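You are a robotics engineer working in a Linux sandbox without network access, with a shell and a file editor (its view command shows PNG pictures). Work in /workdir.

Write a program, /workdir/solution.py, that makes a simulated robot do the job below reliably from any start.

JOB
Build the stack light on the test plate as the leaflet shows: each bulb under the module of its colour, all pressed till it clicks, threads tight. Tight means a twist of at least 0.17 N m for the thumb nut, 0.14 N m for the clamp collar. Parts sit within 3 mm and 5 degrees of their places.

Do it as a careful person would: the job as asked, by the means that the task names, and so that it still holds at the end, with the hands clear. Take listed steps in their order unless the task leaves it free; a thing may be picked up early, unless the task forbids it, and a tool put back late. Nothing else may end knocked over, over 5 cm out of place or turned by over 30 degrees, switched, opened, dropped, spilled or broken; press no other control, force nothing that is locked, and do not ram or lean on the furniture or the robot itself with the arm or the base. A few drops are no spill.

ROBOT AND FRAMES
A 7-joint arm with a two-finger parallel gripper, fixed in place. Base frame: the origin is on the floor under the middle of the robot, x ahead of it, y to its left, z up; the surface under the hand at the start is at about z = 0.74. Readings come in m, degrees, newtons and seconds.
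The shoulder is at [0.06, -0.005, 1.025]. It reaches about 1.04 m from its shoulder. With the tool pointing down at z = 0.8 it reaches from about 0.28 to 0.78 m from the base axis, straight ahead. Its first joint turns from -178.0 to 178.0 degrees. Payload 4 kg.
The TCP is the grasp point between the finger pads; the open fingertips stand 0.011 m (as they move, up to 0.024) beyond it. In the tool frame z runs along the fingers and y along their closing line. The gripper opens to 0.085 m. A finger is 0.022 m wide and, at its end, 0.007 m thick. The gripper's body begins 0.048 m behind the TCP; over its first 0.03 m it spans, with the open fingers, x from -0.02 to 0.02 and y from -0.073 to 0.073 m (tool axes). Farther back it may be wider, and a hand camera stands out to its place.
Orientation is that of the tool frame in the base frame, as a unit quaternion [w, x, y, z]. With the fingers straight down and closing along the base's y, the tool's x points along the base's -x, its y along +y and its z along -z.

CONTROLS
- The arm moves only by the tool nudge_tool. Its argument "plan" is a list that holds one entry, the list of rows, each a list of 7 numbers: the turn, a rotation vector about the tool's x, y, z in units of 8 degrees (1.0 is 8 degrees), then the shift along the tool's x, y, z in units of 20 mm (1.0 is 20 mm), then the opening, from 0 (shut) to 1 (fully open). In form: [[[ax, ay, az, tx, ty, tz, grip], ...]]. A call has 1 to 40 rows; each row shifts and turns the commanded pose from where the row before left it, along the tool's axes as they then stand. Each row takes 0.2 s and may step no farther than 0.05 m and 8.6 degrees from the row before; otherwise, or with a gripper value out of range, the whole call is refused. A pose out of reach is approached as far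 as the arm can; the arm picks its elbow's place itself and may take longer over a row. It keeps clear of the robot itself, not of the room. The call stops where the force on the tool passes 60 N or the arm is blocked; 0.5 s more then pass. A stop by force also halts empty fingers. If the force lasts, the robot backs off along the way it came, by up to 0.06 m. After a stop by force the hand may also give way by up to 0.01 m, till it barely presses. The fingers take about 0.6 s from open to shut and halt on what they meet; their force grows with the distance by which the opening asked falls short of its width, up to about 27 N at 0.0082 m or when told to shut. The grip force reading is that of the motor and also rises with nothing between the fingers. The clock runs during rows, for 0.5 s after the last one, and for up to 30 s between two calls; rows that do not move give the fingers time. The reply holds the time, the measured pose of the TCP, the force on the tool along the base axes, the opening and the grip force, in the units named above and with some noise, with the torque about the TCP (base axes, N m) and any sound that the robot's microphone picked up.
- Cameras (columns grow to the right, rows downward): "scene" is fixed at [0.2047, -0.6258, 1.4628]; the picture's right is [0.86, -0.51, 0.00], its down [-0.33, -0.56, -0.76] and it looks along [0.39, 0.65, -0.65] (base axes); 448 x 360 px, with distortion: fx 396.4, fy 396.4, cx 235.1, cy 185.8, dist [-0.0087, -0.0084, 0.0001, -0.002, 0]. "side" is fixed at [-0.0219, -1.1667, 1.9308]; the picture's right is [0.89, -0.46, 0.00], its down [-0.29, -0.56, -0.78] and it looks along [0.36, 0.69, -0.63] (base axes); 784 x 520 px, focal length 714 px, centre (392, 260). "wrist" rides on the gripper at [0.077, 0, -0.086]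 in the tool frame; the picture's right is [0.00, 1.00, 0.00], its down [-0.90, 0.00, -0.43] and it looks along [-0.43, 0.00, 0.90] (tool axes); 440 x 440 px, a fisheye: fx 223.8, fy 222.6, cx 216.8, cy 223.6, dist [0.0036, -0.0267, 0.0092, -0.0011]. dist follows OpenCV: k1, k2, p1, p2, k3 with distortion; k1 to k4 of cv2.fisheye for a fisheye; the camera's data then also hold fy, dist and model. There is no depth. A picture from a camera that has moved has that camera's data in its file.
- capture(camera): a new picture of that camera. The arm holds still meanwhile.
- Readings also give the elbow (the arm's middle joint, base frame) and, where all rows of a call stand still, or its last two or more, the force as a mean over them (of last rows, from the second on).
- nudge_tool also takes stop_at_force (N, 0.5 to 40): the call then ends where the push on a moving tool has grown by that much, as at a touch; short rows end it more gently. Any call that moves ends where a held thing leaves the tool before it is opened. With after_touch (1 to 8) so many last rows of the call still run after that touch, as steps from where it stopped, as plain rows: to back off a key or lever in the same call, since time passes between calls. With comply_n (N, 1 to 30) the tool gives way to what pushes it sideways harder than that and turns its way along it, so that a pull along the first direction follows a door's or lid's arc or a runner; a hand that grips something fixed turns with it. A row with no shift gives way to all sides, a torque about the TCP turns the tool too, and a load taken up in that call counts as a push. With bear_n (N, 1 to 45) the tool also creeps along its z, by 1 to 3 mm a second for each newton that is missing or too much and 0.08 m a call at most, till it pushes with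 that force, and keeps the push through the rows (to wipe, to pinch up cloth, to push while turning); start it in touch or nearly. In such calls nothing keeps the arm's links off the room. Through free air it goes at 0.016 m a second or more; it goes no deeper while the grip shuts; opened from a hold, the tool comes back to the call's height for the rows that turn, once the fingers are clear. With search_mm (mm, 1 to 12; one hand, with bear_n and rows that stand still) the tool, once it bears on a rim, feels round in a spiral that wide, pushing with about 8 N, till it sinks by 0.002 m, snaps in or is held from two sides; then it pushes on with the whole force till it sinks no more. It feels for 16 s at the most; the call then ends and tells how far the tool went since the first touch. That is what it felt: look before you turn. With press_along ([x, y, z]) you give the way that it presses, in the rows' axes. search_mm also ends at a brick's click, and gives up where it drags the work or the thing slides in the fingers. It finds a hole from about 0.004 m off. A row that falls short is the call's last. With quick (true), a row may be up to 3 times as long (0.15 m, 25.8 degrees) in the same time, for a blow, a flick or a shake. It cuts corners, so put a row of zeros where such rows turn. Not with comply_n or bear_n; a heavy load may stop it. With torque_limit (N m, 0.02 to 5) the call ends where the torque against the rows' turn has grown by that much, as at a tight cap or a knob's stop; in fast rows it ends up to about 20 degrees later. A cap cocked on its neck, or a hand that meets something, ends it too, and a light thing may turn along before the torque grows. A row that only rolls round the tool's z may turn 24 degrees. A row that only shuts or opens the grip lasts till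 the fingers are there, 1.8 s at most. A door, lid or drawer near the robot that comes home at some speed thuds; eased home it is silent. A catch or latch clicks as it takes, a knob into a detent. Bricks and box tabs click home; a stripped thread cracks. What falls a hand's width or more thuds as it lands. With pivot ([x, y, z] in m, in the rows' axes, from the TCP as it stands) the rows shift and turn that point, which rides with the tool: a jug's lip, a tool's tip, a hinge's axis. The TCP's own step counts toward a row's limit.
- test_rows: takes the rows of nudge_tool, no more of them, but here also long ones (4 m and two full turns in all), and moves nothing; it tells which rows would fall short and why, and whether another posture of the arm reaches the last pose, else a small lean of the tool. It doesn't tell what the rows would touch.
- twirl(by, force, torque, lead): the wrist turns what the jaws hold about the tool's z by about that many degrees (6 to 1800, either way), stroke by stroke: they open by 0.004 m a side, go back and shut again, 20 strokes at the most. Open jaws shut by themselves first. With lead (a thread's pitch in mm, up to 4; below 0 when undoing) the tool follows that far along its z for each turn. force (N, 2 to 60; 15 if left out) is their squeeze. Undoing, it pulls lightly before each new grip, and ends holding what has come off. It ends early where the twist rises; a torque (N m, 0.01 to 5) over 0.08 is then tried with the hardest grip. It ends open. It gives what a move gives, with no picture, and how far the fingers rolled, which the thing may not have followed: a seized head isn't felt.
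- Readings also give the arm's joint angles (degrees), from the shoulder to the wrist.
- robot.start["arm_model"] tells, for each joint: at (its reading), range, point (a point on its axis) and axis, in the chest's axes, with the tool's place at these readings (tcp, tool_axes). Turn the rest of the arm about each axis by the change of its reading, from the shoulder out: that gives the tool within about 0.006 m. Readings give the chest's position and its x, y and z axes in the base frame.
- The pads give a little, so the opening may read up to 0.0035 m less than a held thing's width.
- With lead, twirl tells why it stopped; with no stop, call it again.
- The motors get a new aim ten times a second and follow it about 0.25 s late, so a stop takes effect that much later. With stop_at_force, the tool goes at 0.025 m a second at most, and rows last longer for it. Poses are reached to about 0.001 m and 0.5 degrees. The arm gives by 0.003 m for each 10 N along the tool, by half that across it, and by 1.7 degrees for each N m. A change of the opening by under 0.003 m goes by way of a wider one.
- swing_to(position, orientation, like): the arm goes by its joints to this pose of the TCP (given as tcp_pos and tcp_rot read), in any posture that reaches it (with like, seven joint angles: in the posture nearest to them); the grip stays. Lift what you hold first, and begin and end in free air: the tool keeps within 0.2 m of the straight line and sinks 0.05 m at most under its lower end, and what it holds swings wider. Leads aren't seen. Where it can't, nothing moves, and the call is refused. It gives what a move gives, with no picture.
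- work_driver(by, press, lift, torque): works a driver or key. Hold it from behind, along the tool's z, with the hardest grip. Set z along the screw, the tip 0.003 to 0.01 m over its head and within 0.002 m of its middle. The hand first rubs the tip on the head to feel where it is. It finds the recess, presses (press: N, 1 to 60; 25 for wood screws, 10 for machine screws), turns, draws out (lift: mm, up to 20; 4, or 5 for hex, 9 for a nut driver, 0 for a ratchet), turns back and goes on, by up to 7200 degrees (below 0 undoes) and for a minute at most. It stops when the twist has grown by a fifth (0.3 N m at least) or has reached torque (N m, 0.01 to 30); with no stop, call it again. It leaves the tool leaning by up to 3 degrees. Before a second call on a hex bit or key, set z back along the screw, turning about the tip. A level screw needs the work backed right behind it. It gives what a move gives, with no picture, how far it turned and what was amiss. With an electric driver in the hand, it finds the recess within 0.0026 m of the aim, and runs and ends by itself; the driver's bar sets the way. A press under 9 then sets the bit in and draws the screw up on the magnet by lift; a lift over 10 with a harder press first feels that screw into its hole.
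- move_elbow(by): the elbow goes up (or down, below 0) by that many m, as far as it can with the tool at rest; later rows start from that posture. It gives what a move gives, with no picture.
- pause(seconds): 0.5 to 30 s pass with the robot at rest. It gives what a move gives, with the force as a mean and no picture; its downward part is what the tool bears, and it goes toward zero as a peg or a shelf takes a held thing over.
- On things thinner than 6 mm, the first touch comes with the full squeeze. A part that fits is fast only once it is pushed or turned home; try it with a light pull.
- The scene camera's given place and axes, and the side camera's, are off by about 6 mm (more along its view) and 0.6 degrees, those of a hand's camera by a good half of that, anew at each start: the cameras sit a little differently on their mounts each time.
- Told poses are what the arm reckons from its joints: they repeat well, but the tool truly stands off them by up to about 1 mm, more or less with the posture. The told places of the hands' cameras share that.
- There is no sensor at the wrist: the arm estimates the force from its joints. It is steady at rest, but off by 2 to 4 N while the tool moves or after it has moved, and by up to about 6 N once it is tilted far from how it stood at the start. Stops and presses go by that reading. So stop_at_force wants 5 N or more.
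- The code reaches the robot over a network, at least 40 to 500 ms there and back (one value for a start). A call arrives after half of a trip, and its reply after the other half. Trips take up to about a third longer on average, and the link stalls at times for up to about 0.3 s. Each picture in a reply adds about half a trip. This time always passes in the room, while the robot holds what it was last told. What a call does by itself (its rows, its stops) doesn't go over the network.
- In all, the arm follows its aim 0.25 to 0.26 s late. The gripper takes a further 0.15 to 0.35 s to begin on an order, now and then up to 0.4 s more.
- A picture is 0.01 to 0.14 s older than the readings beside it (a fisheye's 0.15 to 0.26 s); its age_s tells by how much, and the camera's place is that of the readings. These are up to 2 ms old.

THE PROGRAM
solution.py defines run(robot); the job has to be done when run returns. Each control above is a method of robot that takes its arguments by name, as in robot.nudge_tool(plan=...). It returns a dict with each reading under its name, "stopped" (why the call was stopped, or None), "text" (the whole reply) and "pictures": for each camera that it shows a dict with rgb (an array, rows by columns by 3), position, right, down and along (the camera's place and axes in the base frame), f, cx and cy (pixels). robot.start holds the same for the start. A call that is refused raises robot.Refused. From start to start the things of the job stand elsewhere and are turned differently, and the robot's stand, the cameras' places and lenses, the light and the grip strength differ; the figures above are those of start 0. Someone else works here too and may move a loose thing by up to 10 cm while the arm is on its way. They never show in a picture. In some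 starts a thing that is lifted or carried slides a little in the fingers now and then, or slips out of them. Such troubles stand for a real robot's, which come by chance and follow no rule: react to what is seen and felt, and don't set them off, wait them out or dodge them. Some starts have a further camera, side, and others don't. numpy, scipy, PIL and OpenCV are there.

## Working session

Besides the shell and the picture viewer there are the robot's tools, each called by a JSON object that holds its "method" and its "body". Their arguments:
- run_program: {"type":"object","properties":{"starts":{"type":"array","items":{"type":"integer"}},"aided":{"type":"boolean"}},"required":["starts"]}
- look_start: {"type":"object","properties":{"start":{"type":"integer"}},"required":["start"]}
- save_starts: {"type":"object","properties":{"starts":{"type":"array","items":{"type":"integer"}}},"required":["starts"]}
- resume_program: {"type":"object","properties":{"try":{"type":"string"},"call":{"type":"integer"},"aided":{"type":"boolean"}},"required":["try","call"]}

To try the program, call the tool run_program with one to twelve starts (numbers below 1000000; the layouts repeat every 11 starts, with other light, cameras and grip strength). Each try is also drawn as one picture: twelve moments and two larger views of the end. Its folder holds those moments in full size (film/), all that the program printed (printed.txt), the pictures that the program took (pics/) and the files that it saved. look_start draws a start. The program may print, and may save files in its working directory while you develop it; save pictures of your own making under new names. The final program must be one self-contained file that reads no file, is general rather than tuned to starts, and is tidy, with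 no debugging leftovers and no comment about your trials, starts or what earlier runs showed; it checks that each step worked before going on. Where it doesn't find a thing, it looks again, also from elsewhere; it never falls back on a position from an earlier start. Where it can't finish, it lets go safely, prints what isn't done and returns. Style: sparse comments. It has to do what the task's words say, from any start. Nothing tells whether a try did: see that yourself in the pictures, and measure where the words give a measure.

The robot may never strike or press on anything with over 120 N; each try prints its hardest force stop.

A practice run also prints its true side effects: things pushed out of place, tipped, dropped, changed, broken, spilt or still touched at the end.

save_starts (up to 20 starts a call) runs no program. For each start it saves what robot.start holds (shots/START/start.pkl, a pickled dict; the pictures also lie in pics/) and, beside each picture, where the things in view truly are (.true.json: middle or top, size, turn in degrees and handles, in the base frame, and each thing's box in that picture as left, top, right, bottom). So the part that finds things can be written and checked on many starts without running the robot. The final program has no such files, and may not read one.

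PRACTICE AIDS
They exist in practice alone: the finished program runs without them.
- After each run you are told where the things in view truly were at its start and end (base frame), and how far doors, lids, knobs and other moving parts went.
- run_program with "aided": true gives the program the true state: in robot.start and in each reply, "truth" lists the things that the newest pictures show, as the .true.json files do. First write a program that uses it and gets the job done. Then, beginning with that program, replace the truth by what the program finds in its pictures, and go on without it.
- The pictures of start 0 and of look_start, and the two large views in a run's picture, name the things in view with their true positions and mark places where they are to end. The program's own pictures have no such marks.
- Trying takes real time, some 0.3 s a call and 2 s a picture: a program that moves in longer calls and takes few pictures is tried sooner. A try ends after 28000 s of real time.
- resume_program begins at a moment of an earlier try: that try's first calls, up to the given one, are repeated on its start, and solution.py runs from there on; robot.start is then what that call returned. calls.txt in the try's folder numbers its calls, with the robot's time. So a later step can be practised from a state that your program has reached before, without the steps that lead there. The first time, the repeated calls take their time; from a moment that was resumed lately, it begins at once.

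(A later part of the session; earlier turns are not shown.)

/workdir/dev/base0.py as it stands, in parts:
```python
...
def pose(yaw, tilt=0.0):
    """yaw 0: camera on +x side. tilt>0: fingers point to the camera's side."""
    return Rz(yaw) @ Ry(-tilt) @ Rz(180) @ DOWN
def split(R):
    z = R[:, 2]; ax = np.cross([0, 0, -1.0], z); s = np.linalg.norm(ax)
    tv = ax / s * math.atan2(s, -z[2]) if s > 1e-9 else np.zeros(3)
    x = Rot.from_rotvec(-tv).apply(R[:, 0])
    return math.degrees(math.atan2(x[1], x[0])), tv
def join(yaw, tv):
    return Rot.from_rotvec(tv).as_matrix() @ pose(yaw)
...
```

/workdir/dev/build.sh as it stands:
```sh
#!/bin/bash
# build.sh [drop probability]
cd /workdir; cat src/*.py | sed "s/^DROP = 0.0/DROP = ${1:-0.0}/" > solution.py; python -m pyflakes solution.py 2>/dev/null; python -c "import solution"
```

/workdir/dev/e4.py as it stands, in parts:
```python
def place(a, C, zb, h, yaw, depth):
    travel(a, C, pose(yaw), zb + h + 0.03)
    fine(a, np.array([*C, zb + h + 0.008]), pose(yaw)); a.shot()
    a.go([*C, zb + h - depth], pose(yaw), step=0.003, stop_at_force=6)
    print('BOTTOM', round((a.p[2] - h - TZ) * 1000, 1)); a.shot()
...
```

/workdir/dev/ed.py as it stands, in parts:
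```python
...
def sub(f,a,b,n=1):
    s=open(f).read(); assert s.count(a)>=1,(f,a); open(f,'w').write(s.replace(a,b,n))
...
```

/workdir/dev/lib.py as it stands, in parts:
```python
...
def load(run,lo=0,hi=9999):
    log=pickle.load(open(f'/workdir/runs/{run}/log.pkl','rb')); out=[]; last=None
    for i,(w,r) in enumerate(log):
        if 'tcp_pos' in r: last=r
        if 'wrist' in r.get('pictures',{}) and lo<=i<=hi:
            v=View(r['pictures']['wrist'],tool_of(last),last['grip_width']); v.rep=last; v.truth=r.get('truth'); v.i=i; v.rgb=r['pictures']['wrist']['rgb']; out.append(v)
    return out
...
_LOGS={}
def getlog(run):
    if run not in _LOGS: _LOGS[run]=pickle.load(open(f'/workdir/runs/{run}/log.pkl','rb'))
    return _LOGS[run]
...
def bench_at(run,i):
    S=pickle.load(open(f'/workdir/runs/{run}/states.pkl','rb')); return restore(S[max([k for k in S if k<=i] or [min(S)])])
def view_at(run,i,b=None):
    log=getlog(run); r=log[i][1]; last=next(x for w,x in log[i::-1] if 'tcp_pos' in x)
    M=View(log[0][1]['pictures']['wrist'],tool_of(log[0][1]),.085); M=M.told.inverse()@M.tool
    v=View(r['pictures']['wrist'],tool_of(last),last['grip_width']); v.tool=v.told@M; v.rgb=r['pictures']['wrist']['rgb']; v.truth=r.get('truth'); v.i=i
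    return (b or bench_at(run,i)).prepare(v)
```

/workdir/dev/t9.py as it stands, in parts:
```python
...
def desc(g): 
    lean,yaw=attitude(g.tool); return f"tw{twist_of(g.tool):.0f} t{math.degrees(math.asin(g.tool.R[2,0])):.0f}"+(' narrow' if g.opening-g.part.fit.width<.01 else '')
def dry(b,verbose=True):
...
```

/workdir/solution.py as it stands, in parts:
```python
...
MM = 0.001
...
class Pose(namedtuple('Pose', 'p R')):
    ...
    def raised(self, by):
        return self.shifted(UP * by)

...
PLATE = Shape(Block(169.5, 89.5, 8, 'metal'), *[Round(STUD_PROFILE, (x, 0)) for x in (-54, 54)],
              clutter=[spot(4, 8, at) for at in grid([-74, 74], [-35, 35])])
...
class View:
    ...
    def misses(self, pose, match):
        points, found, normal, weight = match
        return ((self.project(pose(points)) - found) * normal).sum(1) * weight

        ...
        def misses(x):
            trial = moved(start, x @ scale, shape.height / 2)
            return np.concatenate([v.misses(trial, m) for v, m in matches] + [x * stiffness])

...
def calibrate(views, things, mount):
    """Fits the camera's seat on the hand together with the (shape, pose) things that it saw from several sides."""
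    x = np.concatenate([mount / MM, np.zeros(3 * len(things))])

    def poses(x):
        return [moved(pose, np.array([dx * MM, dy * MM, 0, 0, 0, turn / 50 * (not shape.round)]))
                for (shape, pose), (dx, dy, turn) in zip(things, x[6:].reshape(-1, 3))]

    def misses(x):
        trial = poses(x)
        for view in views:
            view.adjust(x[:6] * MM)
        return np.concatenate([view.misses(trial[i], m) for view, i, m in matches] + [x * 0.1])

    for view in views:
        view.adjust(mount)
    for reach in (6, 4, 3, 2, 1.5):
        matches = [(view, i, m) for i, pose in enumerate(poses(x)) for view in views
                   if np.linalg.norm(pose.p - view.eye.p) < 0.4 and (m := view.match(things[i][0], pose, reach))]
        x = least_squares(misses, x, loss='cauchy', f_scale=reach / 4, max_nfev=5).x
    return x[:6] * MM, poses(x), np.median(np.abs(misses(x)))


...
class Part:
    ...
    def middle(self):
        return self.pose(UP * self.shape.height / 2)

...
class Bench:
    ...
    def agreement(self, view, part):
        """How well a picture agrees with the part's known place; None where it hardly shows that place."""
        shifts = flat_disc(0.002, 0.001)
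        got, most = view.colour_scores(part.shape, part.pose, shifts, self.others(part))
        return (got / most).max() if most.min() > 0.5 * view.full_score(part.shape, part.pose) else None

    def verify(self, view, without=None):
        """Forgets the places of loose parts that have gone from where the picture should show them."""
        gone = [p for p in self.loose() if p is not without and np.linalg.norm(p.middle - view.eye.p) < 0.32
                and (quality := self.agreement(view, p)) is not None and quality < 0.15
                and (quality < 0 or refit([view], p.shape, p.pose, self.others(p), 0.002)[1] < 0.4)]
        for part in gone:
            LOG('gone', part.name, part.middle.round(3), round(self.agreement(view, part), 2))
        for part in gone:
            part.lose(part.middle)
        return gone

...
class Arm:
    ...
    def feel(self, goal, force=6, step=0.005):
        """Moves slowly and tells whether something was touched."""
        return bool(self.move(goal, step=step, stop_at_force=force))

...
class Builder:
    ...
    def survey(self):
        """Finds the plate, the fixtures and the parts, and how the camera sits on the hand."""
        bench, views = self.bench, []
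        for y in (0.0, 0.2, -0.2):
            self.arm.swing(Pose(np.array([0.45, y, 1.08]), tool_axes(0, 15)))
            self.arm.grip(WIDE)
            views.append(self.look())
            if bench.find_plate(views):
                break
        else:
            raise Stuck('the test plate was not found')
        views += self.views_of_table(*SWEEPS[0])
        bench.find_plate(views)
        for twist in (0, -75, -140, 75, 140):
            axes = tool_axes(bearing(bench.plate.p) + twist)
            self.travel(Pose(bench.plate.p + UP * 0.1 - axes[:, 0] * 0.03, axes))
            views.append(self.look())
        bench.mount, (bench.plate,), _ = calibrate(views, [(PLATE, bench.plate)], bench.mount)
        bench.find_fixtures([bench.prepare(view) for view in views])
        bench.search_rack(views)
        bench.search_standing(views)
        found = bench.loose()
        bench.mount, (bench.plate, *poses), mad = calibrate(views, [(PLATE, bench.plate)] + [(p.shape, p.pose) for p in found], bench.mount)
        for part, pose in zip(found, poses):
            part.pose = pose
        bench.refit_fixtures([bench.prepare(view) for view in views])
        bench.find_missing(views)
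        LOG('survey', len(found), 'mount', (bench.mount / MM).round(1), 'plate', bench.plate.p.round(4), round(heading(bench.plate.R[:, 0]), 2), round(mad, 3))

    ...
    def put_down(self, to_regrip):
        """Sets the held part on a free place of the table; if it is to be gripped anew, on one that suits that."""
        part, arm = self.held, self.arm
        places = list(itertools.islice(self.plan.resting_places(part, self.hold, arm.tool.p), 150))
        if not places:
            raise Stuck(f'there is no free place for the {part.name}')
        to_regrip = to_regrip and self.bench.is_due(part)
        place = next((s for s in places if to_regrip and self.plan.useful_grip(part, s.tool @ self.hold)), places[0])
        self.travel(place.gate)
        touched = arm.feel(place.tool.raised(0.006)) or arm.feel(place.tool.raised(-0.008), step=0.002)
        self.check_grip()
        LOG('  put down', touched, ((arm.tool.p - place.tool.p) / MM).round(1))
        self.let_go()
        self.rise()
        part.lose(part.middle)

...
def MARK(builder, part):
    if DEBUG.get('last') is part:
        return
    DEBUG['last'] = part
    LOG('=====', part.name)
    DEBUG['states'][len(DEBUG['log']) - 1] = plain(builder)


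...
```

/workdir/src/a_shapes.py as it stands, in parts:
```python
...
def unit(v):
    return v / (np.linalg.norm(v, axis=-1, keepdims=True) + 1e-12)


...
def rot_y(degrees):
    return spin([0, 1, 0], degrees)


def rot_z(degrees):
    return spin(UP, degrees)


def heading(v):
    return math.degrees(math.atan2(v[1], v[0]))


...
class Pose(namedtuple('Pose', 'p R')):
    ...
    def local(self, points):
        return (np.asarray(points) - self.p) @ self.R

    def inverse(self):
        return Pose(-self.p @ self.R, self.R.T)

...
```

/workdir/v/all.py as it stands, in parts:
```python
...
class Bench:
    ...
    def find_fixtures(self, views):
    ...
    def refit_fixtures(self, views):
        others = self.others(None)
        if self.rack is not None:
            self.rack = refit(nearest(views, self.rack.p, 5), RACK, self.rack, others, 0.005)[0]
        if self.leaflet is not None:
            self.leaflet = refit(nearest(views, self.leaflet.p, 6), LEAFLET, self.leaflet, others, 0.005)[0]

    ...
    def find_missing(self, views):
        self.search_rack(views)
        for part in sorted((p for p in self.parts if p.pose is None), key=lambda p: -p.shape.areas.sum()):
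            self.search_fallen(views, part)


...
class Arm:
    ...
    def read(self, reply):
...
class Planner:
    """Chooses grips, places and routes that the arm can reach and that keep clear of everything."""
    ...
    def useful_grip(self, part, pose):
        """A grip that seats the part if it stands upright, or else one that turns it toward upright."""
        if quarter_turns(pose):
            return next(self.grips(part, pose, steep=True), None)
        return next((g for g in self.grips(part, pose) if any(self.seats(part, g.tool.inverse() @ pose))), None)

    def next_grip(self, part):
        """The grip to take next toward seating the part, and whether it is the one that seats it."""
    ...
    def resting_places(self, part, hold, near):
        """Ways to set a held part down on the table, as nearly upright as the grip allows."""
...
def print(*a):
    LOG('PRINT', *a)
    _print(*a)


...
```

```bash
cd /workdir; cat src/z_dbg.py; cat dev/lib.py; cat dev/t9.py; cat dev/mk.py; cat dev/lost.tpl; cat dev/ed.py; cat dev/f1.py; ls runs shots | head -120
```

```text
import pickle, time, traceback
np.set_printoptions(suppress=True, linewidth=200)
DEBUG = {'log': [], 'lines': [], 't0': time.time(), 'states': {}}


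def LOG(*a):
    last = next((r['time_s'] for w, r in DEBUG['log'][::-1] if 'time_s' in r), 0)
    DEBUG['lines'].append(f"[{len(DEBUG['log']) - 1} {last:.0f}s {time.time() - DEBUG['t0']:.0f}r] " + ' '.join(map(str, a)))


def plain(builder):
    b = builder.bench
    T = lambda x: None if x is None else tuple(x)
    return dict(plate=T(b.plate), rack=T(b.rack), leaflet=T(b.leaflet), table=b.table and (T(b.table[0]), b.table[1]), tint=b.tint, mount=b.mount,
                parts=[(T(p.pose), p.state) for p in b.parts], opening=builder.arm.opening)


def MARK(builder, part):
    if DEBUG.get('last') is part:
        return
    DEBUG['last'] = part
    LOG('=====', part.name)
    DEBUG['states'][len(DEBUG['log']) - 1] = plain(builder)


class Spy:
    def __init__(self, robot):
        self._r, self.start, self.Refused = robot, robot.start, robot.Refused
        DEBUG['log'].append(('start', robot.start))

    def __getattr__(self, name):
        def f(**kw):
            r = getattr(self._r, name)(**kw)
            DEBUG['log'].append((name + ' ' + str({k: (len(v[0]) if k == 'plan' else v) for k, v in kw.items()}), r))
            return r
        return f


_run, _print = run, print


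def print(*a):
    LOG('PRINT', *a)
    _print(*a)


def run(robot):
    try:
        _run(Spy(robot))
    except SystemExit:
        pass
    except Exception:
        print(traceback.format_exc())
    _print('real %.0f calls %d' % (time.time() - DEBUG['t0'], len(DEBUG['log'])))
    open('dbg.txt', 'w').write('\n'.join(DEBUG['lines']) + '\n')
    pickle.dump(DEBUG['log'], open('log.pkl', 'wb'))
    pickle.dump(DEBUG['states'], open('states.pkl', 'wb'))


import random
DROP = 0.0


def _with_drops():
    _travel, _rise = Builder.travel, Builder.rise
    done = set()

    def fate(self, part):
        rng = random.Random(int(self.bench.plate.p[1] * 1e6) * 100 + self.bench.parts.index(part))
        return rng, rng.random() < DROP * {'nut': 4, 'cap': 3, 'collar': 2, 'pole': 2, 'foot': 2}.get(part.kind, 1) and id(part) not in done, rng.random() < 0.55

    def drop(self, part, rng, spread):
        done.add(id(part))
        r, goal = rng.choice(spread), self.arm.tool
        lean = np.array([rng.uniform(-1, 1), rng.uniform(-1, 1), 0]) * rng.choice([0, 8, 18])
        tool = Pose(goal.p + [rng.uniform(-r, r), rng.uniform(-r, r), 0.006], spin(lean, 1) @ goal.R)
        LOG('DROP', part.name, ((tool.p - goal.p) / MM).round(), lean.round())
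        self.arm.move(tool)
        self.arm.grip(min(part.fit.width + 0.02, WIDE))
        self.arm.grip(0)
        self.check_grip()

    def rise(self, *a):
        _rise(self, *a)
        if part := self.held:
            rng, falls, early = fate(self, part)
            if falls and early:
                drop(self, part, rng, [0.002])

    def travel(self, goal, opening=None):
        _travel(self, goal, opening)
        if part := self.held:
            rng, falls, early = fate(self, part)
            if falls and np.linalg.norm((goal.p - self.bench.seat(part).p)[:2]) < 0.03:
                drop(self, part, rng, [0.002, 0.006, 0.012] if part.shape.radius < 0.02 else [0.001, 0.004])
    Builder.travel, Builder.rise = travel, rise


_with_drops()
import sys,pickle,glob,time
src=''.join(open(f).read() for f in sorted(glob.glob('/workdir/src/*.py')))
exec(compile(src,'/workdir/v/all.py','exec')); open('/workdir/v/all.py','w').write(src)
np.set_printoptions(suppress=True,linewidth=200,precision=4)
RUNS=['007_start0','006_start1','006_start2','006_start3','006_start4']+[f'007_start{i}' for i in (5,6,7,8,9,10,12)]
ORDER=['foot','nut','nut','pole','collar','housing','blue bulb','blue module','green bulb','green module','amber bulb','amber module','red bulb','red module','buzzer','cap']
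def tool_of(rep):
    q=rep['tcp_rot']; return Pose(np.array(rep['tcp_pos'],float),Rotation.from_quat([q[1],q[2],q[3],q[0]]).as_matrix())
def load(run,lo=0,hi=9999):
    log=pickle.load(open(f'/workdir/runs/{run}/log.pkl','rb')); out=[]; last=None
    for i,(w,r) in enumerate(log):
        if 'tcp_pos' in r: last=r
        if 'wrist' in r.get('pictures',{}) and lo<=i<=hi:
            v=View(r['pictures']['wrist'],tool_of(last),last['grip_width']); v.rep=last; v.truth=r.get('truth'); v.i=i; v.rgb=r['pictures']['wrist']['rgb']; out.append(v)
    return out
def full_truth(V): return max((v.truth for v in V[:9]),key=len)
def true_pose(n,t):
    if t['tilt']>45: return None
    return standing(t['centre'][:2],0.004 if n=='pole' else 0,t['yaw'] if n=='foot' else 0)
PAL=np.array([[0,0,0],[150,200,230],[80,120,150],[60,60,60],[140,140,140],[255,255,255],[255,0,0],[0,200,0],[0,170,255],[0,0,255]],np.uint8)
def bgr(v,g=.75): return ((v.rgb[...,::-1]/255.)**g*255).astype(np.uint8).copy()
def tile(ims,cols,name='a'):
    while len(ims)%cols: ims.append(ims[0]*0)
    cv2.imwrite(f'/workdir/v/{name}.png',np.vstack([np.hstack(ims[i:i+cols]) for i in range(0,len(ims),cols)]))
def crop(v,shape,pose,size=330,text='',draw=True,more=()):
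    c=pose(UP*shape.height/2); uv=v.project(c); h=np.abs(v.project(pose(np.vstack([s.hull() for s in shape.solids])))-uv).max()*1.2+4; s=size/(2*h)
    im=cv2.warpAffine(bgr(v,.7),np.array([[s,0,size/2-s*uv[0]],[0,s,size/2-s*uv[1]]]),(size,size),flags=cv2.INTER_CUBIC)
    if draw:
        for sh,po,col in [(shape,pose,(255,0,255))]+[(a,b,(255,255,0)) for a,b in more]:
            for p in (v.project(po(v.outline(sh,po)[0]))-uv)*s+size/2: cv2.circle(im,(int(round(p[0])),int(round(p[1]))),1,col,-1)
    cv2.putText(im,text,(3,14),0,.45,(255,255,255),1); return im
print=_print
def LOG(*a): print(*a)
_LOGS={}
def getlog(run):
    if run not in _LOGS: _LOGS[run]=pickle.load(open(f'/workdir/runs/{run}/log.pkl','rb'))
    return _LOGS[run]
def restore(d,b=None):
    b=b or Bench(); P=lambda x: None if x is None else Pose(*x)
    b.plate,b.rack,b.leaflet=P(d['plate']),P(d['rack']),P(d['leaflet']); b.table=(P(d['table'][0]),d['table'][1]); b.tint,b.mount=d['tint'],d['mount']
    for p,(x,s) in zip(b.parts,d['parts']): p.pose,p.state=P(x),s
    return b
def bench_at(run,i):
    S=pickle.load(open(f'/workdir/runs/{run}/states.pkl','rb')); return restore(S[max([k for k in S if k<=i] or [min(S)])])
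def view_at(run,i,b=None):
    log=getlog(run); r=log[i][1]; last=next(x for w,x in log[i::-1] if 'tcp_pos' in x)
    M=View(log[0][1]['pictures']['wrist'],tool_of(log[0][1]),.085); M=M.told.inverse()@M.tool
    v=View(r['pictures']['wrist'],tool_of(last),last['grip_width']); v.tool=v.told@M; v.rgb=r['pictures']['wrist']['rgb']; v.truth=r.get('truth'); v.i=i
    return (b or bench_at(run,i)).prepare(v)
exec(open('dev/lib.py').read())
import os
def bench_of(run):
    f=f'v/bench_{run}.pkl'
    if not os.path.exists(f):
        global LOG; LOG=lambda *a:None
        V=load(run,3,26); b=Bench()
        for v in V: b.prepare(v)
        b.find_plate(V); b.mount,(b.plate,),mad=calibrate(V,[(PLATE,b.plate)],b.mount)
        for v in V: b.prepare(v)
        b.find_fixtures(V); b.find_missing(V); T=full_truth(V)
        for p,t in zip(b.parts,T):
            if p.pose is None: p.pose=true_pose(p.name,t)
        pickle.dump((tuple(b.plate),tuple(b.rack),tuple(b.leaflet),(tuple(b.table[0]),b.table[1]),[tuple(p.pose) for p in b.parts],b.mount,b.tint),open(f,'wb'))
    d=pickle.load(open(f,'rb')); b=Bench(); b.plate,b.rack,b.leaflet=[Pose(*x) for x in d[:3]]; b.table=(Pose(*d[3][0]),d[3][1]); b.mount,b.tint=d[5:]
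    for p,x in zip(b.parts,d[4]): p.pose=Pose(*x)
    return b
def desc(g): 
    lean,yaw=attitude(g.tool); return f"tw{twist_of(g.tool):.0f} t{math.degrees(math.asin(g.tool.R[2,0])):.0f}"+(' narrow' if g.opening-g.part.fit.width<.01 else '')
def dry(b,verbose=True):
    P=Planner(b); here=Pose(b.plate.p+UP*.1,tool_axes(0)); out=[]
    for part in b.parts:
        for k in range(9):
            t=time.time()
            g,final=P.next_grip(part); q=g.part
            r1=P.route(here,g.gate,hand_balls(g.opening)); hold=g.tool.inverse()@q.pose; q.state='held'
            up=P.gate(g.tool,loaded(q,hold))
            if final: s=next(P.seats(q,hold))
            else: s=next((s for s in P.resting_places(q,hold,up.p) if q is not part or P.useful_grip(q,s.tool@hold)),None)
            r2=P.route(up,s.gate,loaded(q,hold)); q.pose=s.tool@hold; q.state='seated' if final else 'loose'
            if final and q.thread: q.pose=q.pose.raised(-q.thread.length)
            here=P.gate(s.tool,hand_balls(s.opening))
            out.append(f"{'' if final else 'MOVE '}{q.name}[{desc(g)}>{desc(s)} r{len(r1)}{len(r2)} {time.time()-t:.1f}s]"+('' if here else ' NOGATE'))
            here=here or s.gate
            if final: break
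        else: out.append('FAIL')
    return out
if __name__=='__main__':
  for run in (RUNS[int(sys.argv[1]):11:2] if sys.argv[1].isdigit() else sys.argv[1:]):
    print(run,' '.join(dry(bench_of(run))))
"""mk.py RUN CALL [script]: solution.py that resumes from a MARK state (the last one at or before CALL)."""
import sys,pickle,glob,base64
run,call=sys.argv[1],int(sys.argv[2])
S=pickle.load(open(f'/workdir/runs/{run}/states.pkl','rb')); k=max(k for k in S if k<=call)
src=''.join(open(f).read() for f in sorted(glob.glob('/workdir/src/*.py')))
body=open(sys.argv[3]).read() if len(sys.argv)>3 else '''
def script(B, robot):
    B.survey = lambda: None
    B.build()
    B.withdraw()
    print('doubts', B.doubts)
'''
src+=f'''

import base64
STATE = pickle.loads(base64.b64decode({base64.b64encode(pickle.dumps(S[k]))!r}))
{body}

def _run(robot):
    r = robot.pause(seconds=0.5); r['pictures'] = robot.capture(camera='wrist')['pictures']; robot.start = r
    B = Builder(robot); b, d = B.bench, STATE; P = lambda x: None if x is None else Pose(*x)
    b.plate, b.rack, b.leaflet = P(d['plate']), P(d['rack']), P(d['leaflet']); b.table = (P(d['table'][0]), d['table'][1]); b.tint, b.mount = d['tint'], d['mount']
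    for p, (x, s) in zip(b.parts, d['parts']): p.pose, p.state = P(x), s
    B.arm.opening = d['opening']; B.clicked = [p for p in b.parts if p.state == 'seated' and p.clicks]; B.arm.clicks = len(B.clicked)
    script(B, robot)
'''
open('/workdir/solution.py','w').write(src); print('state at',k)
def script(B, robot):
    B.survey = lambda: None
    part = next(p for p in B.bench.parts if p.state != 'seated')
    part.lose(B.arm.tool.p)
    B.arm.opening = B.arm.width
    B.arm.clicks -= POPS
    last, mount = next(p for p in B.bench.parts if p.name == 'UNTIL'), B.mount
    def until(p):
        if p is last: raise SystemExit
        mount(p)
    B.mount = until
    B.build()
A,B,C,D,E_,F,Z=[f'/workdir/src/{x}.py' for x in 'a_shapes b_view c_world d_arm e_plan f_job z_dbg'.split()]
def sub(f,a,b,n=1):
    s=open(f).read(); assert s.count(a)>=1,(f,a); open(f,'w').write(s.replace(a,b,n))
def between(f,a,b,new):
    s=open(f).read(); i=s.index(a); j=s.index(b,i) if b else len(s); open(f,'w').write(s[:i]+new+s[j:])
"""f1.py RUN[,RUN] [CALL]: reruns the fallen search on the views of each logged search."""
exec(open('dev/lib.py').read())
import re
def case(run,i,name,verbose=False):
    global LOG
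    log=getlog(run); b=bench_at(run,i)
    part=next(p for p in b.parts if p.name==name and p.state!='seated'); part.lose(None)
    idx=[]
    for j in range(i,0,-1):
        w=log[j][0]
        if 'tcp_pos' not in log[j][1]:
            if log[j-1][1].get('grip_width',0)<0.08 or len(idx)==6 or log[j][1] is None: break
            idx.append(j)
        elif log[j][1]['grip_width']<0.08: break
    V=[view_at(run,j,b) for j in idx]
    lines=[]; LOG=lambda *a: lines.append(' '.join(map(str,a)))
    for v in V: b.verify(v)
    t=time.time(); b.search_fallen(V,part)
    nums=[float(x) for x in re.findall(r'-?\d+\.\d*',lines[-1])]
    c=[x for v in V for x in v.truth or [] if name.split()[-1] in x['name']]
    if verbose: print('\n'.join(lines[:-1]))
    s=''
    if len(nums)>1 and c:
        p=np.array(nums[1:4]); tr=min(c,key=lambda x:np.linalg.norm(np.array(x['centre'])-p)); e=np.linalg.norm(p-tr['centre'])*1000; a=angle(unit(np.array(nums[4:])),UP)
        s=f"{p.round(3)} tilt {a:.0f}/{tr['tilt']} err {e:.0f}"+(' WRONG' if e>4 or abs(a-tr['tilt'])>10 else '')
    print(run[-7:],i,name,nums[0],'ok' if part.pose else 'lead' if part.lead is not None else '-',s,'%.0fs'%(time.time()-t),flush=True)
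    return b,part,V
if __name__=='__main__':
    for run in sys.argv[1].split(','):
        for l in open(f'runs/{run}/dbg.txt'):
            if m:=re.match(r'\[(\d+) .*?\] found (\D*) [\d.]+ ',l):
                if len(sys.argv)<3 or m.group(1) in sys.argv[2].split(','): case(run,int(m.group(1)),m.group(2),len(sys.argv)>3)
        _LOGS.clear()
runs:
010_start0
011_start0
012_start3
013_start3
014_start3
015_start12
015_start15
015_start17
015_start18
015_start19
015_start20
015_start21
015_start22
016_start23
016_start24
016_start25
016_start26
016_start27
016_start28
016_start29
016_start30
016_start31
016_start32
016_start33
016_start37
017_start1
017_start2
017_start3
017_start4
017_start5
017_start6
017_start7
017_start8
018_start1
018_start2
018_start3
018_start5
018_start6
018_start7
019_start44
019_start45
019_start46
019_start47
019_start48
019_start49
019_start50
019_start51
019_start52
019_start53
019_start54
020_start53
021_start53
022_start53
023_start55
023_start56
023_start57
023_start58
023_start59
023_start60
023_start61
023_start62
023_start63
023_start64
023_start65
023_start67

shots:
0
1
10
2
3
4
5
6
7
8
9
```

```bash
cd /workdir; cat dev/t11.py; cat > dev/t13.py <<'EOF'
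src9=open('dev/t9.py').read().split("if __name__")[0]
exec(src9)
def survey_views(run,b):
    log=getlog(run); S=pickle.load(open(f'/workdir/runs/{run}/states.pkl','rb')); k=min(S)
    return [view_at(run,i,b) for i in range(1,k+1) if 'wrist' in log[i][1].get('pictures',{}) and log[i][0].startswith('capture')]
LOG=lambda *a:None
for run in sys.argv[1:]:
    b=bench_at(run,0); V=survey_views(run,b)
    b.find_fixtures(V); b.refit_fixtures(V)
    if any(p.pose is None for p in b.parts): print(run,'missing',[p.name for p in b.parts if p.pose is None]); b.find_missing(V)
    try: print(run,' '.join(dry(b)),flush=True)
    except Exception as e: print(run,'EXC',repr(e),flush=True)
    _LOGS.clear()
EOF
(python dev/t13.py 023_start55 023_start57 023_start59 023_start61 023_start63 023_start65 > v/o1.txt 2>&1 &) ; python dev/t13.py 023_start56 023_start58 023_start60 023_start62 023_start64 > v/o2.txt 2>&1; sleep 30; cat v/o1.txt v/o2.txt
```

```text
exec(open('dev/lib.py').read())
import os
def survey_views(run):
    log=getlog(run); b=bench_at(run,0); k=min(pickle.load(open(f'runs/{run}/states.pkl','rb')))
    return b,[view_at(run,i,b) for i in range(1,k+1) if 'tcp_pos' not in log[i][1]]
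if __name__=='__main__':
  for d in sorted(glob.glob('runs/019*')+glob.glob('runs/023*')):
    run=os.path.basename(d); b,V=survey_views(run)
    pole=next(x for v in V for x in v.truth if 'pole' in x['name'])['centre']
    true=np.array([pole[0],pole[1]+0.0975])
    near=nearest(V,b.rack.p,5)
    p,s=refit(near,RACK,b.rack,[(q.shape,q.pose) for q in b.loose()],0.005)
    print(run,((b.rack.p[:2]-true)/MM).round(1),round(heading(b.rack.R[:,0]),1),'->',((p.p[:2]-true)/MM).round(1),round(heading(p.R[:,0]),1),round(s,2),'leaflet',(b.leaflet.p-b.plate.p)[:2].round(3),round(heading(b.leaflet.R[:,0])))
    _LOGS.clear()
023_start55 foot[tw0 t0>tw66 t0 r11 0.1s] nut[tw0 t0>tw7 t0 r11 0.1s] nut[tw0 t0>tw-6 t0 r11 0.1s] pole[tw0 t0>tw-5 t0 r11 0.1s] collar[tw0 t0>tw1 t0 r11 0.1s] housing[tw0 t0>tw-5 t0 r11 0.1s] blue bulb[tw30 t8>tw1 t8 r22 0.2s] blue module[tw0 t0>tw3 t0 r22 0.1s] green bulb[tw-0 t8>tw-3 t8 r22 0.2s] green module[tw0 t8>tw-7 t8 r22 0.3s] amber bulb[tw0 t0>tw-1 t-0 r32 0.3s] amber module[tw0 t8>tw0 t8 r12 0.3s] red bulb[tw0 t0>tw-6 t-0 r22 0.5s] red module[tw0 t0>tw1 t-0 r22 0.4s] buzzer[tw0 t0>tw1 t-0 r33 0.5s] cap[tw0 t8>tw-6 t8 r23 0.6s]
023_start57 foot[tw0 t8>tw7 t8 r11 0.0s] MOVE nut[tw0 t8>tw0 t8 r11 1.3s] nut[tw0 t0>tw-7 t-0 r11 0.1s] nut[tw0 t0>tw4 t0 r11 0.1s] pole[tw0 t0>tw0 t-0 r11 0.1s] collar[tw15 t0>tw-6 t-0 r11 0.1s] housing[tw0 t8>tw2 t8 r31 0.1s] blue bulb[tw0 t0>tw-5 t-0 r21 0.1s] blue module[tw0 t0>tw-5 t-0 r22 0.1s] green bulb[tw0 t0>tw7 t-0 r22 0.2s] green module[tw0 t15>tw-5 t15 r22 0.3s] amber bulb[tw30 t0>tw5 t0 r33 0.3s] amber module[tw0 t15>tw-2 t15 r12 0.3s] red bulb[tw0 t22>tw-1 t22 r32 0.4s] red module[tw0 t0>tw-3 t0 r22 0.3s] buzzer[tw0 t0>tw4 t0 r22 0.4s] cap[tw0 t0>tw6 t0 r32 0.5s]
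023_start59 foot[tw0 t0>tw13 t0 r11 0.1s] nut[tw0 t0>tw-7 t0 r11 0.1s] nut[tw0 t0>tw-3 t0 r11 0.1s] pole[tw0 t0>tw-4 t0 r11 0.1s] collar[tw0 t0>tw-4 t0 r11 0.1s] housing[tw0 t28>tw20 t28 r21 0.2s] blue bulb[tw0 t0>tw1 t0 r21 0.2s] blue module[tw0 t0>tw-1 t0 r22 0.1s] green bulb[tw0 t0>tw5 t0 r22 0.2s] green module[tw0 t0>tw7 t0 r22 0.2s] amber bulb[tw0 t0>tw-1 t0 r22 0.2s] amber module[tw0 t0>tw6 t0 r23 0.2s] red bulb[tw-30 t0>tw-6 t-0 r22 0.6s] red module[tw0 t0>tw2 t0 r22 0.2s] buzzer[tw15 t0>tw2 t0 r32 0.6s] cap[tw0 t15>tw6 t15 r22 0.6s]
023_start61 foot[tw-15 t15>tw44 t15 r11 0.1s] nut[tw0 t0>tw4 t0 r11 0.1s] nut[tw15 t0>tw3 t0 r11 0.1s] pole[tw0 t0>tw7 t-0 r11 0.1s] collar[tw0 t0>tw-4 t-0 r21 0.2s] housing[tw0 t0>tw1 t-0 r21 0.1s] blue bulb[tw0 t0>tw-0 t-0 r22 0.1s] blue module[tw0 t0>tw0 t-0 r22 0.1s] green bulb[tw0 t0>tw0 t-0 r21 0.6s] green module[tw0 t15>tw-5 t15 r12 0.2s] amber bulb[tw0 t0>tw-6 t-0 r22 0.2s] amber module[tw0 t0>tw-2 t-0 r23 0.3s] red bulb[tw0 t0>tw1 t-0 r32 0.5s] red module[tw0 t0>tw-7 t-0 r22 0.3s] buzzer[tw0 t0>tw-6 t-0 r23 0.3s] cap[tw-15 t-20>tw59 t-20 r33 0.9s]
023_start63 foot[tw0 t0>tw-88 t0 r11 0.0s] nut[tw-45 t0>tw-2 t0 r11 0.1s] nut[tw0 t0>tw3 t0 r11 0.1s] pole[tw0 t8>tw3 t8 r11 0.1s] MOVE collar[tw0 t8>tw0 t8 r11 1.0s] collar[tw0 t0>tw-2 t-0 r11 0.1s] housing[tw0 t0>tw-0 t-0 r31 0.1s] blue bulb[tw0 t0>tw-2 t-0 r22 0.1s] blue module[tw0 t0>tw5 t-0 r22 0.1s] green bulb[tw0 t0>tw-2 t-0 r22 0.1s] green module[tw0 t0>tw3 t-0 r12 0.2s] amber bulb[tw0 t0>tw5 t-0 r33 0.2s] amber module[tw0 t0>tw-4 t-0 r23 0.2s] red bulb[tw0 t8>tw6 t8 r32 0.4s] red module[tw0 t0>tw4 t-0 r22 0.3s] buzzer[tw0 t0>tw6 t-0 r22 0.4s] cap[tw0 t8>tw-6 t8 r22 0.5s]
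023_start65 foot[tw0 t0>tw44 t0 r11 0.0s] nut[tw0 t0>tw-5 t0 r11 0.1s] nut[tw0 t0>tw4 t0 r11 0.1s] pole[tw0 t0>tw-4 t0 r11 0.1s] collar[tw0 t0>tw6 t0 r11 0.1s] housing[tw0 t8>tw2 t8 r11 0.1s] blue bulb[tw0 t8>tw-6 t8 r22 0.1s] blue module[tw0 t0>tw2 t-0 r22 0.1s] green bulb[tw0 t-10>tw-1 t-10 r23 0.4s] green module[tw0 t15>tw-7 t15 r22 0.3s] amber bulb[tw0 t0>tw5 t0 r21 0.2s] amber module[tw0 t0>tw-2 t-0 r23 0.3s] red bulb[tw-90 t0>tw5 t0 r22 0.7s] red module[tw0 t0>tw-2 t-0 r22 0.3s] buzzer[tw0 t22>tw1 t22 r22 0.2s] cap[tw0 t15>tw0 t15 r22 0.6s]
023_start56 foot[tw0 t0>tw-33 t0 r11 0.1s] nut[tw0 t0>tw3 t0 r11 0.1s] nut[tw0 t0>tw-7 t0 r11 0.1s] pole[tw0 t0>tw-7 t0 r11 0.1s] collar[tw0 t0>tw7 t0 r11 0.1s] housing[tw0 t0>tw-5 t0 r32 0.2s] MOVE blue bulb[tw90 t0>tw0 t0 r21 0.2s] MOVE blue bulb[tw-89 t-40>tw-46 t50 r12 0.1s] blue bulb[tw0 t0>tw1 t-0 r12 0.1s] blue module[tw0 t0>tw5 t0 r12 0.1s] green bulb[tw0 t0>tw7 t0 r22 0.3s] green module[tw0 t0>tw7 t0 r12 0.1s] amber bulb[tw0 t0>tw2 t0 r22 0.2s] amber module[tw0 t0>tw-2 t0 r23 0.3s] red bulb[tw30 t0>tw7 t0 r32 0.5s] red module[tw0 t0>tw1 t0 r32 0.4s] buzzer[tw0 t15>tw-4 t15 r22 0.5s] cap[tw0 t0>tw-1 t-0 r33 0.7s]
023_start58 foot[tw0 t0>tw8 t0 r11 0.0s] nut[tw0 t0>tw7 t0 r11 0.1s] MOVE nut[tw0 t15>tw0 t15 r11 0.6s] nut[tw0 t0>tw-5 t-0 r11 0.1s] pole[tw0 t8>tw2 t8 r11 0.1s] collar[tw0 t0>tw0 t-0 r11 0.1s] housing[tw0 t0>tw1 t-0 r11 0.0s] blue bulb[tw0 t0>tw2 t-0 r22 0.2s] blue module[tw0 t0>tw3 t-0 r12 0.1s] green bulb[tw0 t0>tw-3 t-0 r22 0.2s] green module[tw0 t15>tw4 t15 r22 0.3s] amber bulb[tw-15 t0>tw7 t-0 r33 0.2s] amber module[tw0 t0>tw5 t0 r22 0.3s] red bulb[tw0 t0>tw4 t-0 r32 0.4s] red module[tw0 t0>tw-1 t0 r22 0.3s] buzzer[tw0 t0>tw6 t0 r22 0.3s] cap[tw0 t0>tw4 t0 r23 0.8s]
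023_start60 foot[tw0 t0>tw-68 t0 r11 0.1s] nut[tw0 t0>tw1 t0 r11 0.1s] nut[tw0 t0>tw-4 t0 r11 0.1s] pole[tw0 t0>tw-7 t0 r11 0.1s] collar[tw0 t0>tw2 t0 r11 0.1s] housing[tw0 t0>tw5 t0 r31 0.1s] blue bulb[tw0 t0>tw-7 t0 r22 0.1s] blue module[tw0 t8>tw-2 t8 r12 0.2s] green bulb[tw0 t0>tw-2 t-0 r22 0.2s] green module[tw0 t0>tw-3 t-0 r12 0.2s] amber bulb[tw0 t0>tw-4 t-0 r22 0.2s] amber module[tw0 t0>tw-1 t-0 r22 0.4s] red bulb[tw0 t0>tw-5 t-0 r32 0.5s] red module[tw0 t0>tw-5 t-0 r22 0.4s] buzzer[tw0 t0>tw1 t-0 r33 0.5s] cap[tw0 t8>tw-6 t8 r22 0.5s]
023_start62 foot[tw0 t8>tw-3 t8 r11 0.1s] nut[tw-30 t0>tw-3 t0 r11 0.1s] nut[tw0 t0>tw-4 t0 r11 0.1s] pole[tw0 t0>tw-7 t-0 r11 0.1s] collar[tw0 t0>tw7 t-0 r11 0.1s] housing[tw0 t0>tw-4 t0 r21 0.1s] blue bulb[tw0 t0>tw2 t-0 r21 0.2s] blue module[tw0 t0>tw0 t0 r22 0.2s] green bulb[tw0 t0>tw-2 t-0 r32 0.3s] green module[tw0 t0>tw-7 t0 r22 0.5s] amber bulb[tw0 t0>tw1 t-0 r22 0.2s] amber module[tw0 t8>tw-3 t8 r22 0.4s] red bulb[tw0 t0>tw4 t-0 r32 0.4s] red module[tw0 t0>tw3 t0 r22 0.5s] buzzer[tw0 t0>tw-3 t-0 r32 0.4s] cap[tw0 t22>tw2 t22 r22 0.8s]
023_start64 foot[tw0 t0>tw1 t0 r11 0.0s] nut[tw0 t0>tw5 t0 r11 0.1s] nut[tw0 t0>tw5 t0 r11 0.1s] pole[tw0 t0>tw7 t0 r11 0.1s] collar[tw0 t0>tw1 t0 r11 0.1s] housing[tw0 t0>tw1 t0 r31 0.2s] blue bulb[tw0 t0>tw-6 t0 r22 0.1s] blue module[tw0 t15>tw3 t15 r12 0.1s] green bulb[tw-30 t0>tw7 t0 r21 0.1s] green module[tw0 t0>tw-2 t-0 r12 0.1s] amber bulb[tw-45 t0>tw-4 t0 r22 0.2s] amber module[tw0 t0>tw-3 t-0 r22 0.3s] red bulb[tw0 t0>tw4 t-0 r32 0.4s] red module[tw0 t0>tw1 t-0 r22 0.3s] buzzer[tw-30 t0>tw-1 t-0 r33 0.3s] cap[tw0 t22>tw7 t22 r22 0.5s]
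```

```bash
cd /workdir; grep -n -A25 "DROP green bulb\|green bulb slipped" runs/023_start55/dbg.txt | grep -v "green bulb \[" | head -40; grep -c found runs/023_start58/dbg.txt; grep found runs/023_start58/dbg.txt
```

```text
204:[264 977s 1571r] PRINT the green bulb slipped out of the fingers; trying again
23
[28 65s 247r] found amber bulb 1.16 (array([ 0.5242, -0.1327,  0.755 ]), array([0., 0., 1.]))
[36 110s 319r] found foot 1.15 (array([ 0.7186, -0.042 ,  0.7558]), array([0., 0., 1.]))
[71 191s 489r] found nut 0.69 (array([ 0.6352, -0.412 ,  0.7643]), array([-0.99,  0.  , -0.11]))
[77 224s 547r] found nut 0.87 (array([ 0.6338, -0.3047,  0.7643]), array([-0.96, -0.  , -0.27]))
[85 252s 611r] found nut 0.65 (array([ 0.6334, -0.2313,  0.7653]), array([-0.96, -0.  , -0.28]))
[91 280s 655r] found nut 0.59 (array([ 0.6329, -0.3723,  0.7668]), array([-0.96,  0.  , -0.28]))
[97 311s 705r] found nut 0.72 (array([ 0.6337, -0.2792,  0.7639]), array([ 0.96, -0.01,  0.28]))
[109 349s 741r] found nut 0.96 (array([0.8161, 0.1045, 0.7517]), array([ 0.96, -0.28,  0.  ]))
[115 364s 759r] found nut 0.59 (array([0.8203, 0.1021, 0.7516]), array([-0.96,  0.26, -0.11]))
[124 384s 803r] found nut 0.56 (array([ 0.634 , -0.2446,  0.7631]), array([0.96, 0.  , 0.28]))
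[136 427s 870r] found nut 0.76 (array([0.8152, 0.0991, 0.7515]), array([-0.27, -0.94,  0.23]))
[143 467s 896r] found nut 0.65 (array([0.8196, 0.1013, 0.7517]), array([ 0.82, -0.58,  0.  ]))
[156 494s 947r] found nut 0.86 (array([0.8151, 0.1034, 0.7517]), array([ 0.98, -0.22,  0.  ]))
[170 548s 1026r] found nut 0.63 (array([0.8184, 0.1021, 0.7505]), array([ 0.32, -0.08, -0.94]))
[190 619s 1102r] found green module 1.1 (array([0.6326, 0.145 , 0.7608]), array([0., 0., 1.]))
[190 619s 1119r] found nut 0.22 (array([ 0.5746, -0.0041,  0.748 ]), array([-0.01,  0.93, -0.36]))
[196 651s 1153r] found nut 0.74 (array([0.8107, 0.0772, 0.7517]), array([ 0.99, -0.12,  0.  ]))
[208 677s 1192r] found nut 0.98 (array([0.8112, 0.0777, 0.7517]), array([ 0.98, -0.2 ,  0.  ]))
[220 704s 1230r] found nut 0.95 (array([0.8111, 0.0769, 0.7517]), array([ 0.98, -0.17,  0.  ]))
[240 754s 1331r] found nut 0.88 (array([0.6291, 0.0705, 0.7517]), array([ 0.13, -0.99,  0.  ]))
[261 830s 1415r] found nut 1.27 (array([0.6064, 0.0699, 0.747 ]), array([0., 0., 1.]))
[311 1112s 1733r] found nut 1.22 (array([ 0.5072, -0.2795,  0.747 ]), array([0., 0., 1.]))
[374 1423s 2087r] found collar 1.15 (array([ 0.5475, -0.3946,  0.7475]), array([0., 0., 1.]))
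```

```bash
cd /workdir; cat > dev/t14.py <<'EOF'
src9=open('dev/t9.py').read().split("if __name__")[0]
exec(src9)
import re
def survey_views(run,b):
    log=getlog(run); S=pickle.load(open(f'/workdir/runs/{run}/states.pkl','rb')); k=min(S)
    return [view_at(run,i,b) for i in range(1,k+1) if 'wrist' in log[i][1].get('pictures',{}) and log[i][0].startswith('capture')]
LOG=lambda *a:None
run='023_start55'
b0=bench_at(run,0); V=survey_views(run,b0); b0.find_fixtures(V); b0.refit_fixtures(V)
b=bench_at(run,264); b.rack,b.leaflet=b0.rack,b0.leaflet
l=[x for x in open(f'runs/{run}/dbg.txt') if 'found green bulb' in x][-1]; print(l)
nums=[float(x) for x in re.findall(r'-?\d+\.\d*',l.split('found')[1])]
mid,ax=np.array(nums[1:4]),unit(np.array(nums[4:7])*[1,1,0])
part=next(p for p in b.parts if p.name=='green bulb'); R=rot_z(heading(ax))@rot_y(90)
part.pose=Pose(mid-R[:,2]*part.shape.height/2,R); part.state='loose'
print(b.leaflet.local(part.middle),b.leaflet.local(part.pose.p))
b.parts=[p for p in b.parts]
P=Planner(b); t=time.time()
try:
    g,f=P.next_grip(part); print(g.part.name,f,desc(g),(g.tool.inverse()@part.pose).axis,time.time()-t)
    hold=g.tool.inverse()@part.pose; part.state='held'
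    pl=list(itertools.islice(P.resting_places(part,hold,g.tool.p),150)); print(len(pl), next((desc(s) for s in pl if P.useful_grip(part,s.tool@hold)),None))
except Setback as e: print('EXC',e)
EOF
python dev/t14.py
```

```text
[330 1082s 1774r] found green bulb 1.09 (array([ 0.7743, -0.2671,  0.7474]), array([-0.84, -0.54,  0.  ]))

[ 0.1482 -0.0186  0.0074] [ 0.1401 -0.006   0.0074]
green bulb False tw54 t50 [-0.6428 -0.     -0.766 ] 0.042296648025512695
150 tw-88 t-40
```

```bash
cd /workdir; python - <<'EOF'
s=open('dev/f1.py').read()
s=s.replace("def case(run,i,name,verbose=False):","""FX={}
def fixed(run):
    global LOG
    if run not in FX:
        LOG=lambda *a:None
        b=bench_at(run,0); log=getlog(run); k=min(pickle.load(open(f'/workdir/runs/{run}/states.pkl','rb')))
        V=[view_at(run,i,b) for i in range(1,k+1) if 'wrist' in log[i][1].get('pictures',{}) and log[i][0].startswith('capture')]
        b.find_fixtures(V); b.refit_fixtures(V); FX[run]=b.rack,b.leaflet
    return FX[run]
def case(run,i,name,verbose=False):""").replace("log=getlog(run); b=bench_at(run,i)\n    part","log=getlog(run); b=bench_at(run,i); b.rack,b.leaflet=fixed(run)\n    part")
open('dev/f1.py','w').write(s)
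EOF
(timeout 560 python dev/f1.py 023_start58 71,77,85,91,97,109,124 > v/o1.txt 2>&1 &); timeout 560 python dev/f1.py 023_start59,023_start63,023_start60 > v/o2.txt 2>&1; cat v/o1.txt v/o2.txt
```

```text
start58 71 nut 0.39 - [ 0.593 -0.16   0.75 ] tilt 82/0 err 213 WRONG 25s
start58 77 nut 0.37 - [ 0.594 -0.16   0.75 ] tilt 82/0 err 211 WRONG 34s
start58 85 nut 0.43 - [ 0.607 -0.131  0.766] tilt 180/0 err 223 WRONG 25s
start58 91 nut 0.47 lead [ 0.597 -0.167  0.76 ] tilt 90/0 err 205 WRONG 35s
start59 63 nut 1.14 ok [ 0.471 -0.105  0.747] tilt 180/180 err 1 6s
start59 84 nut 0.95 ok [ 0.495 -0.135  0.752] tilt 90/90 err 1 5s
start59 105 nut 1.25 ok [ 0.489 -0.157  0.747] tilt 0/0 err 1 5s
start59 152 nut 1.31 ok [0.601 0.203 0.747] tilt 0/0 err 1 5s
start59 400 cap 1.29 ok [0.743 0.304 0.749] tilt 0/0 err 1 4s
start63 111 nut 1.17 ok [ 0.636 -0.08   0.748] tilt 1/0 err 1 7s
start63 165 collar 1.11 ok [ 0.676 -0.436  0.748] tilt 0/0 err 1 8s
start63 185 collar 1.22 ok [ 0.483 -0.437  0.748] tilt 0/0 err 1 6s
start63 374 buzzer 1.21 ok [0.483 0.043 0.756] tilt 0/0 err 0 12s
start60 46 foot 1.16 ok [ 0.699 -0.054  0.756] tilt 0/0 err 1 16s
start60 88 nut 1.22 ok [0.476 0.126 0.747] tilt 180/180 err 1 9s
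start60 109 nut 0.99 ok [0.497 0.014 0.752] tilt 90/90 err 1 5s
start60 130 nut 1.29 ok [ 0.496 -0.01   0.747] tilt 0/0 err 1 7s
start60 178 nut 1.28 ok [0.43  0.26  0.747] tilt 0/0 err 1 7s
start60 394 red module 1.16 ok [0.312 0.369 0.761] tilt 0/0 err 1 12s
```

```bash
cd /workdir; pkill -f dev/f1.py; python - <<'EOF'
exec(open('dev/ed.py').read())
sub(C,"""        for part in gone:
            LOG('gone', part.name, part.middle.round(3), round(self.agreement(view, part), 2))
        for part in gone:
""","""        for part in gone:
            LOG('gone', part.name, part.middle.round(3))
""")
sub(B,"    return x[:6] * MM, poses(x), np.median(np.abs(misses(x)))","    return x[:6] * MM, poses(x)")
sub(F,"bench.mount, (bench.plate,), _ = calibrate","bench.mount, (bench.plate,) = calibrate")
sub(F,"""        bench.mount, (bench.plate, *poses), mad = calibrate(views, [(PLATE, bench.plate)] + [(p.shape, p.pose) for p in found], bench.mount)
""","""        things = [(PLATE, bench.plate)] + [(part.shape, part.pose) for part in found]
        bench.mount, (bench.plate, *poses) = calibrate(views, things, bench.mount)
""")
sub(F,", round(mad, 3))",")")
sub(F,"""        touched = arm.feel(place.tool.raised(0.006)) or arm.feel(place.tool.raised(-0.008), step=0.002)
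""","""        if not arm.feel(place.tool.raised(0.006)):
            arm.feel(place.tool.raised(-0.008), step=0.002)
""")
sub(F,"LOG('  put down', touched, ","LOG('  put down', ")
EOF
cat > dev/final.sh <<'EOF'
#!/bin/bash
cd /workdir; cat src/[a-f]_*.py | grep -v -E 'LOG\(|MARK\(' > solution.py; python -m pyflakes solution.py; python -c "import solution"; wc -l solution.py
EOF
chmod +x dev/final.sh; dev/final.sh; awk 'length>130' solution.py | wc -l; awk 'length>120' solution.py | wc -l; python -m pyflakes --version; cp -r src v/src024; dev/build.sh 0.0
```

```text
1839 solution.py
2
21
python3.13: No module named pyflakes
python3.13: No module named pyflakes
```

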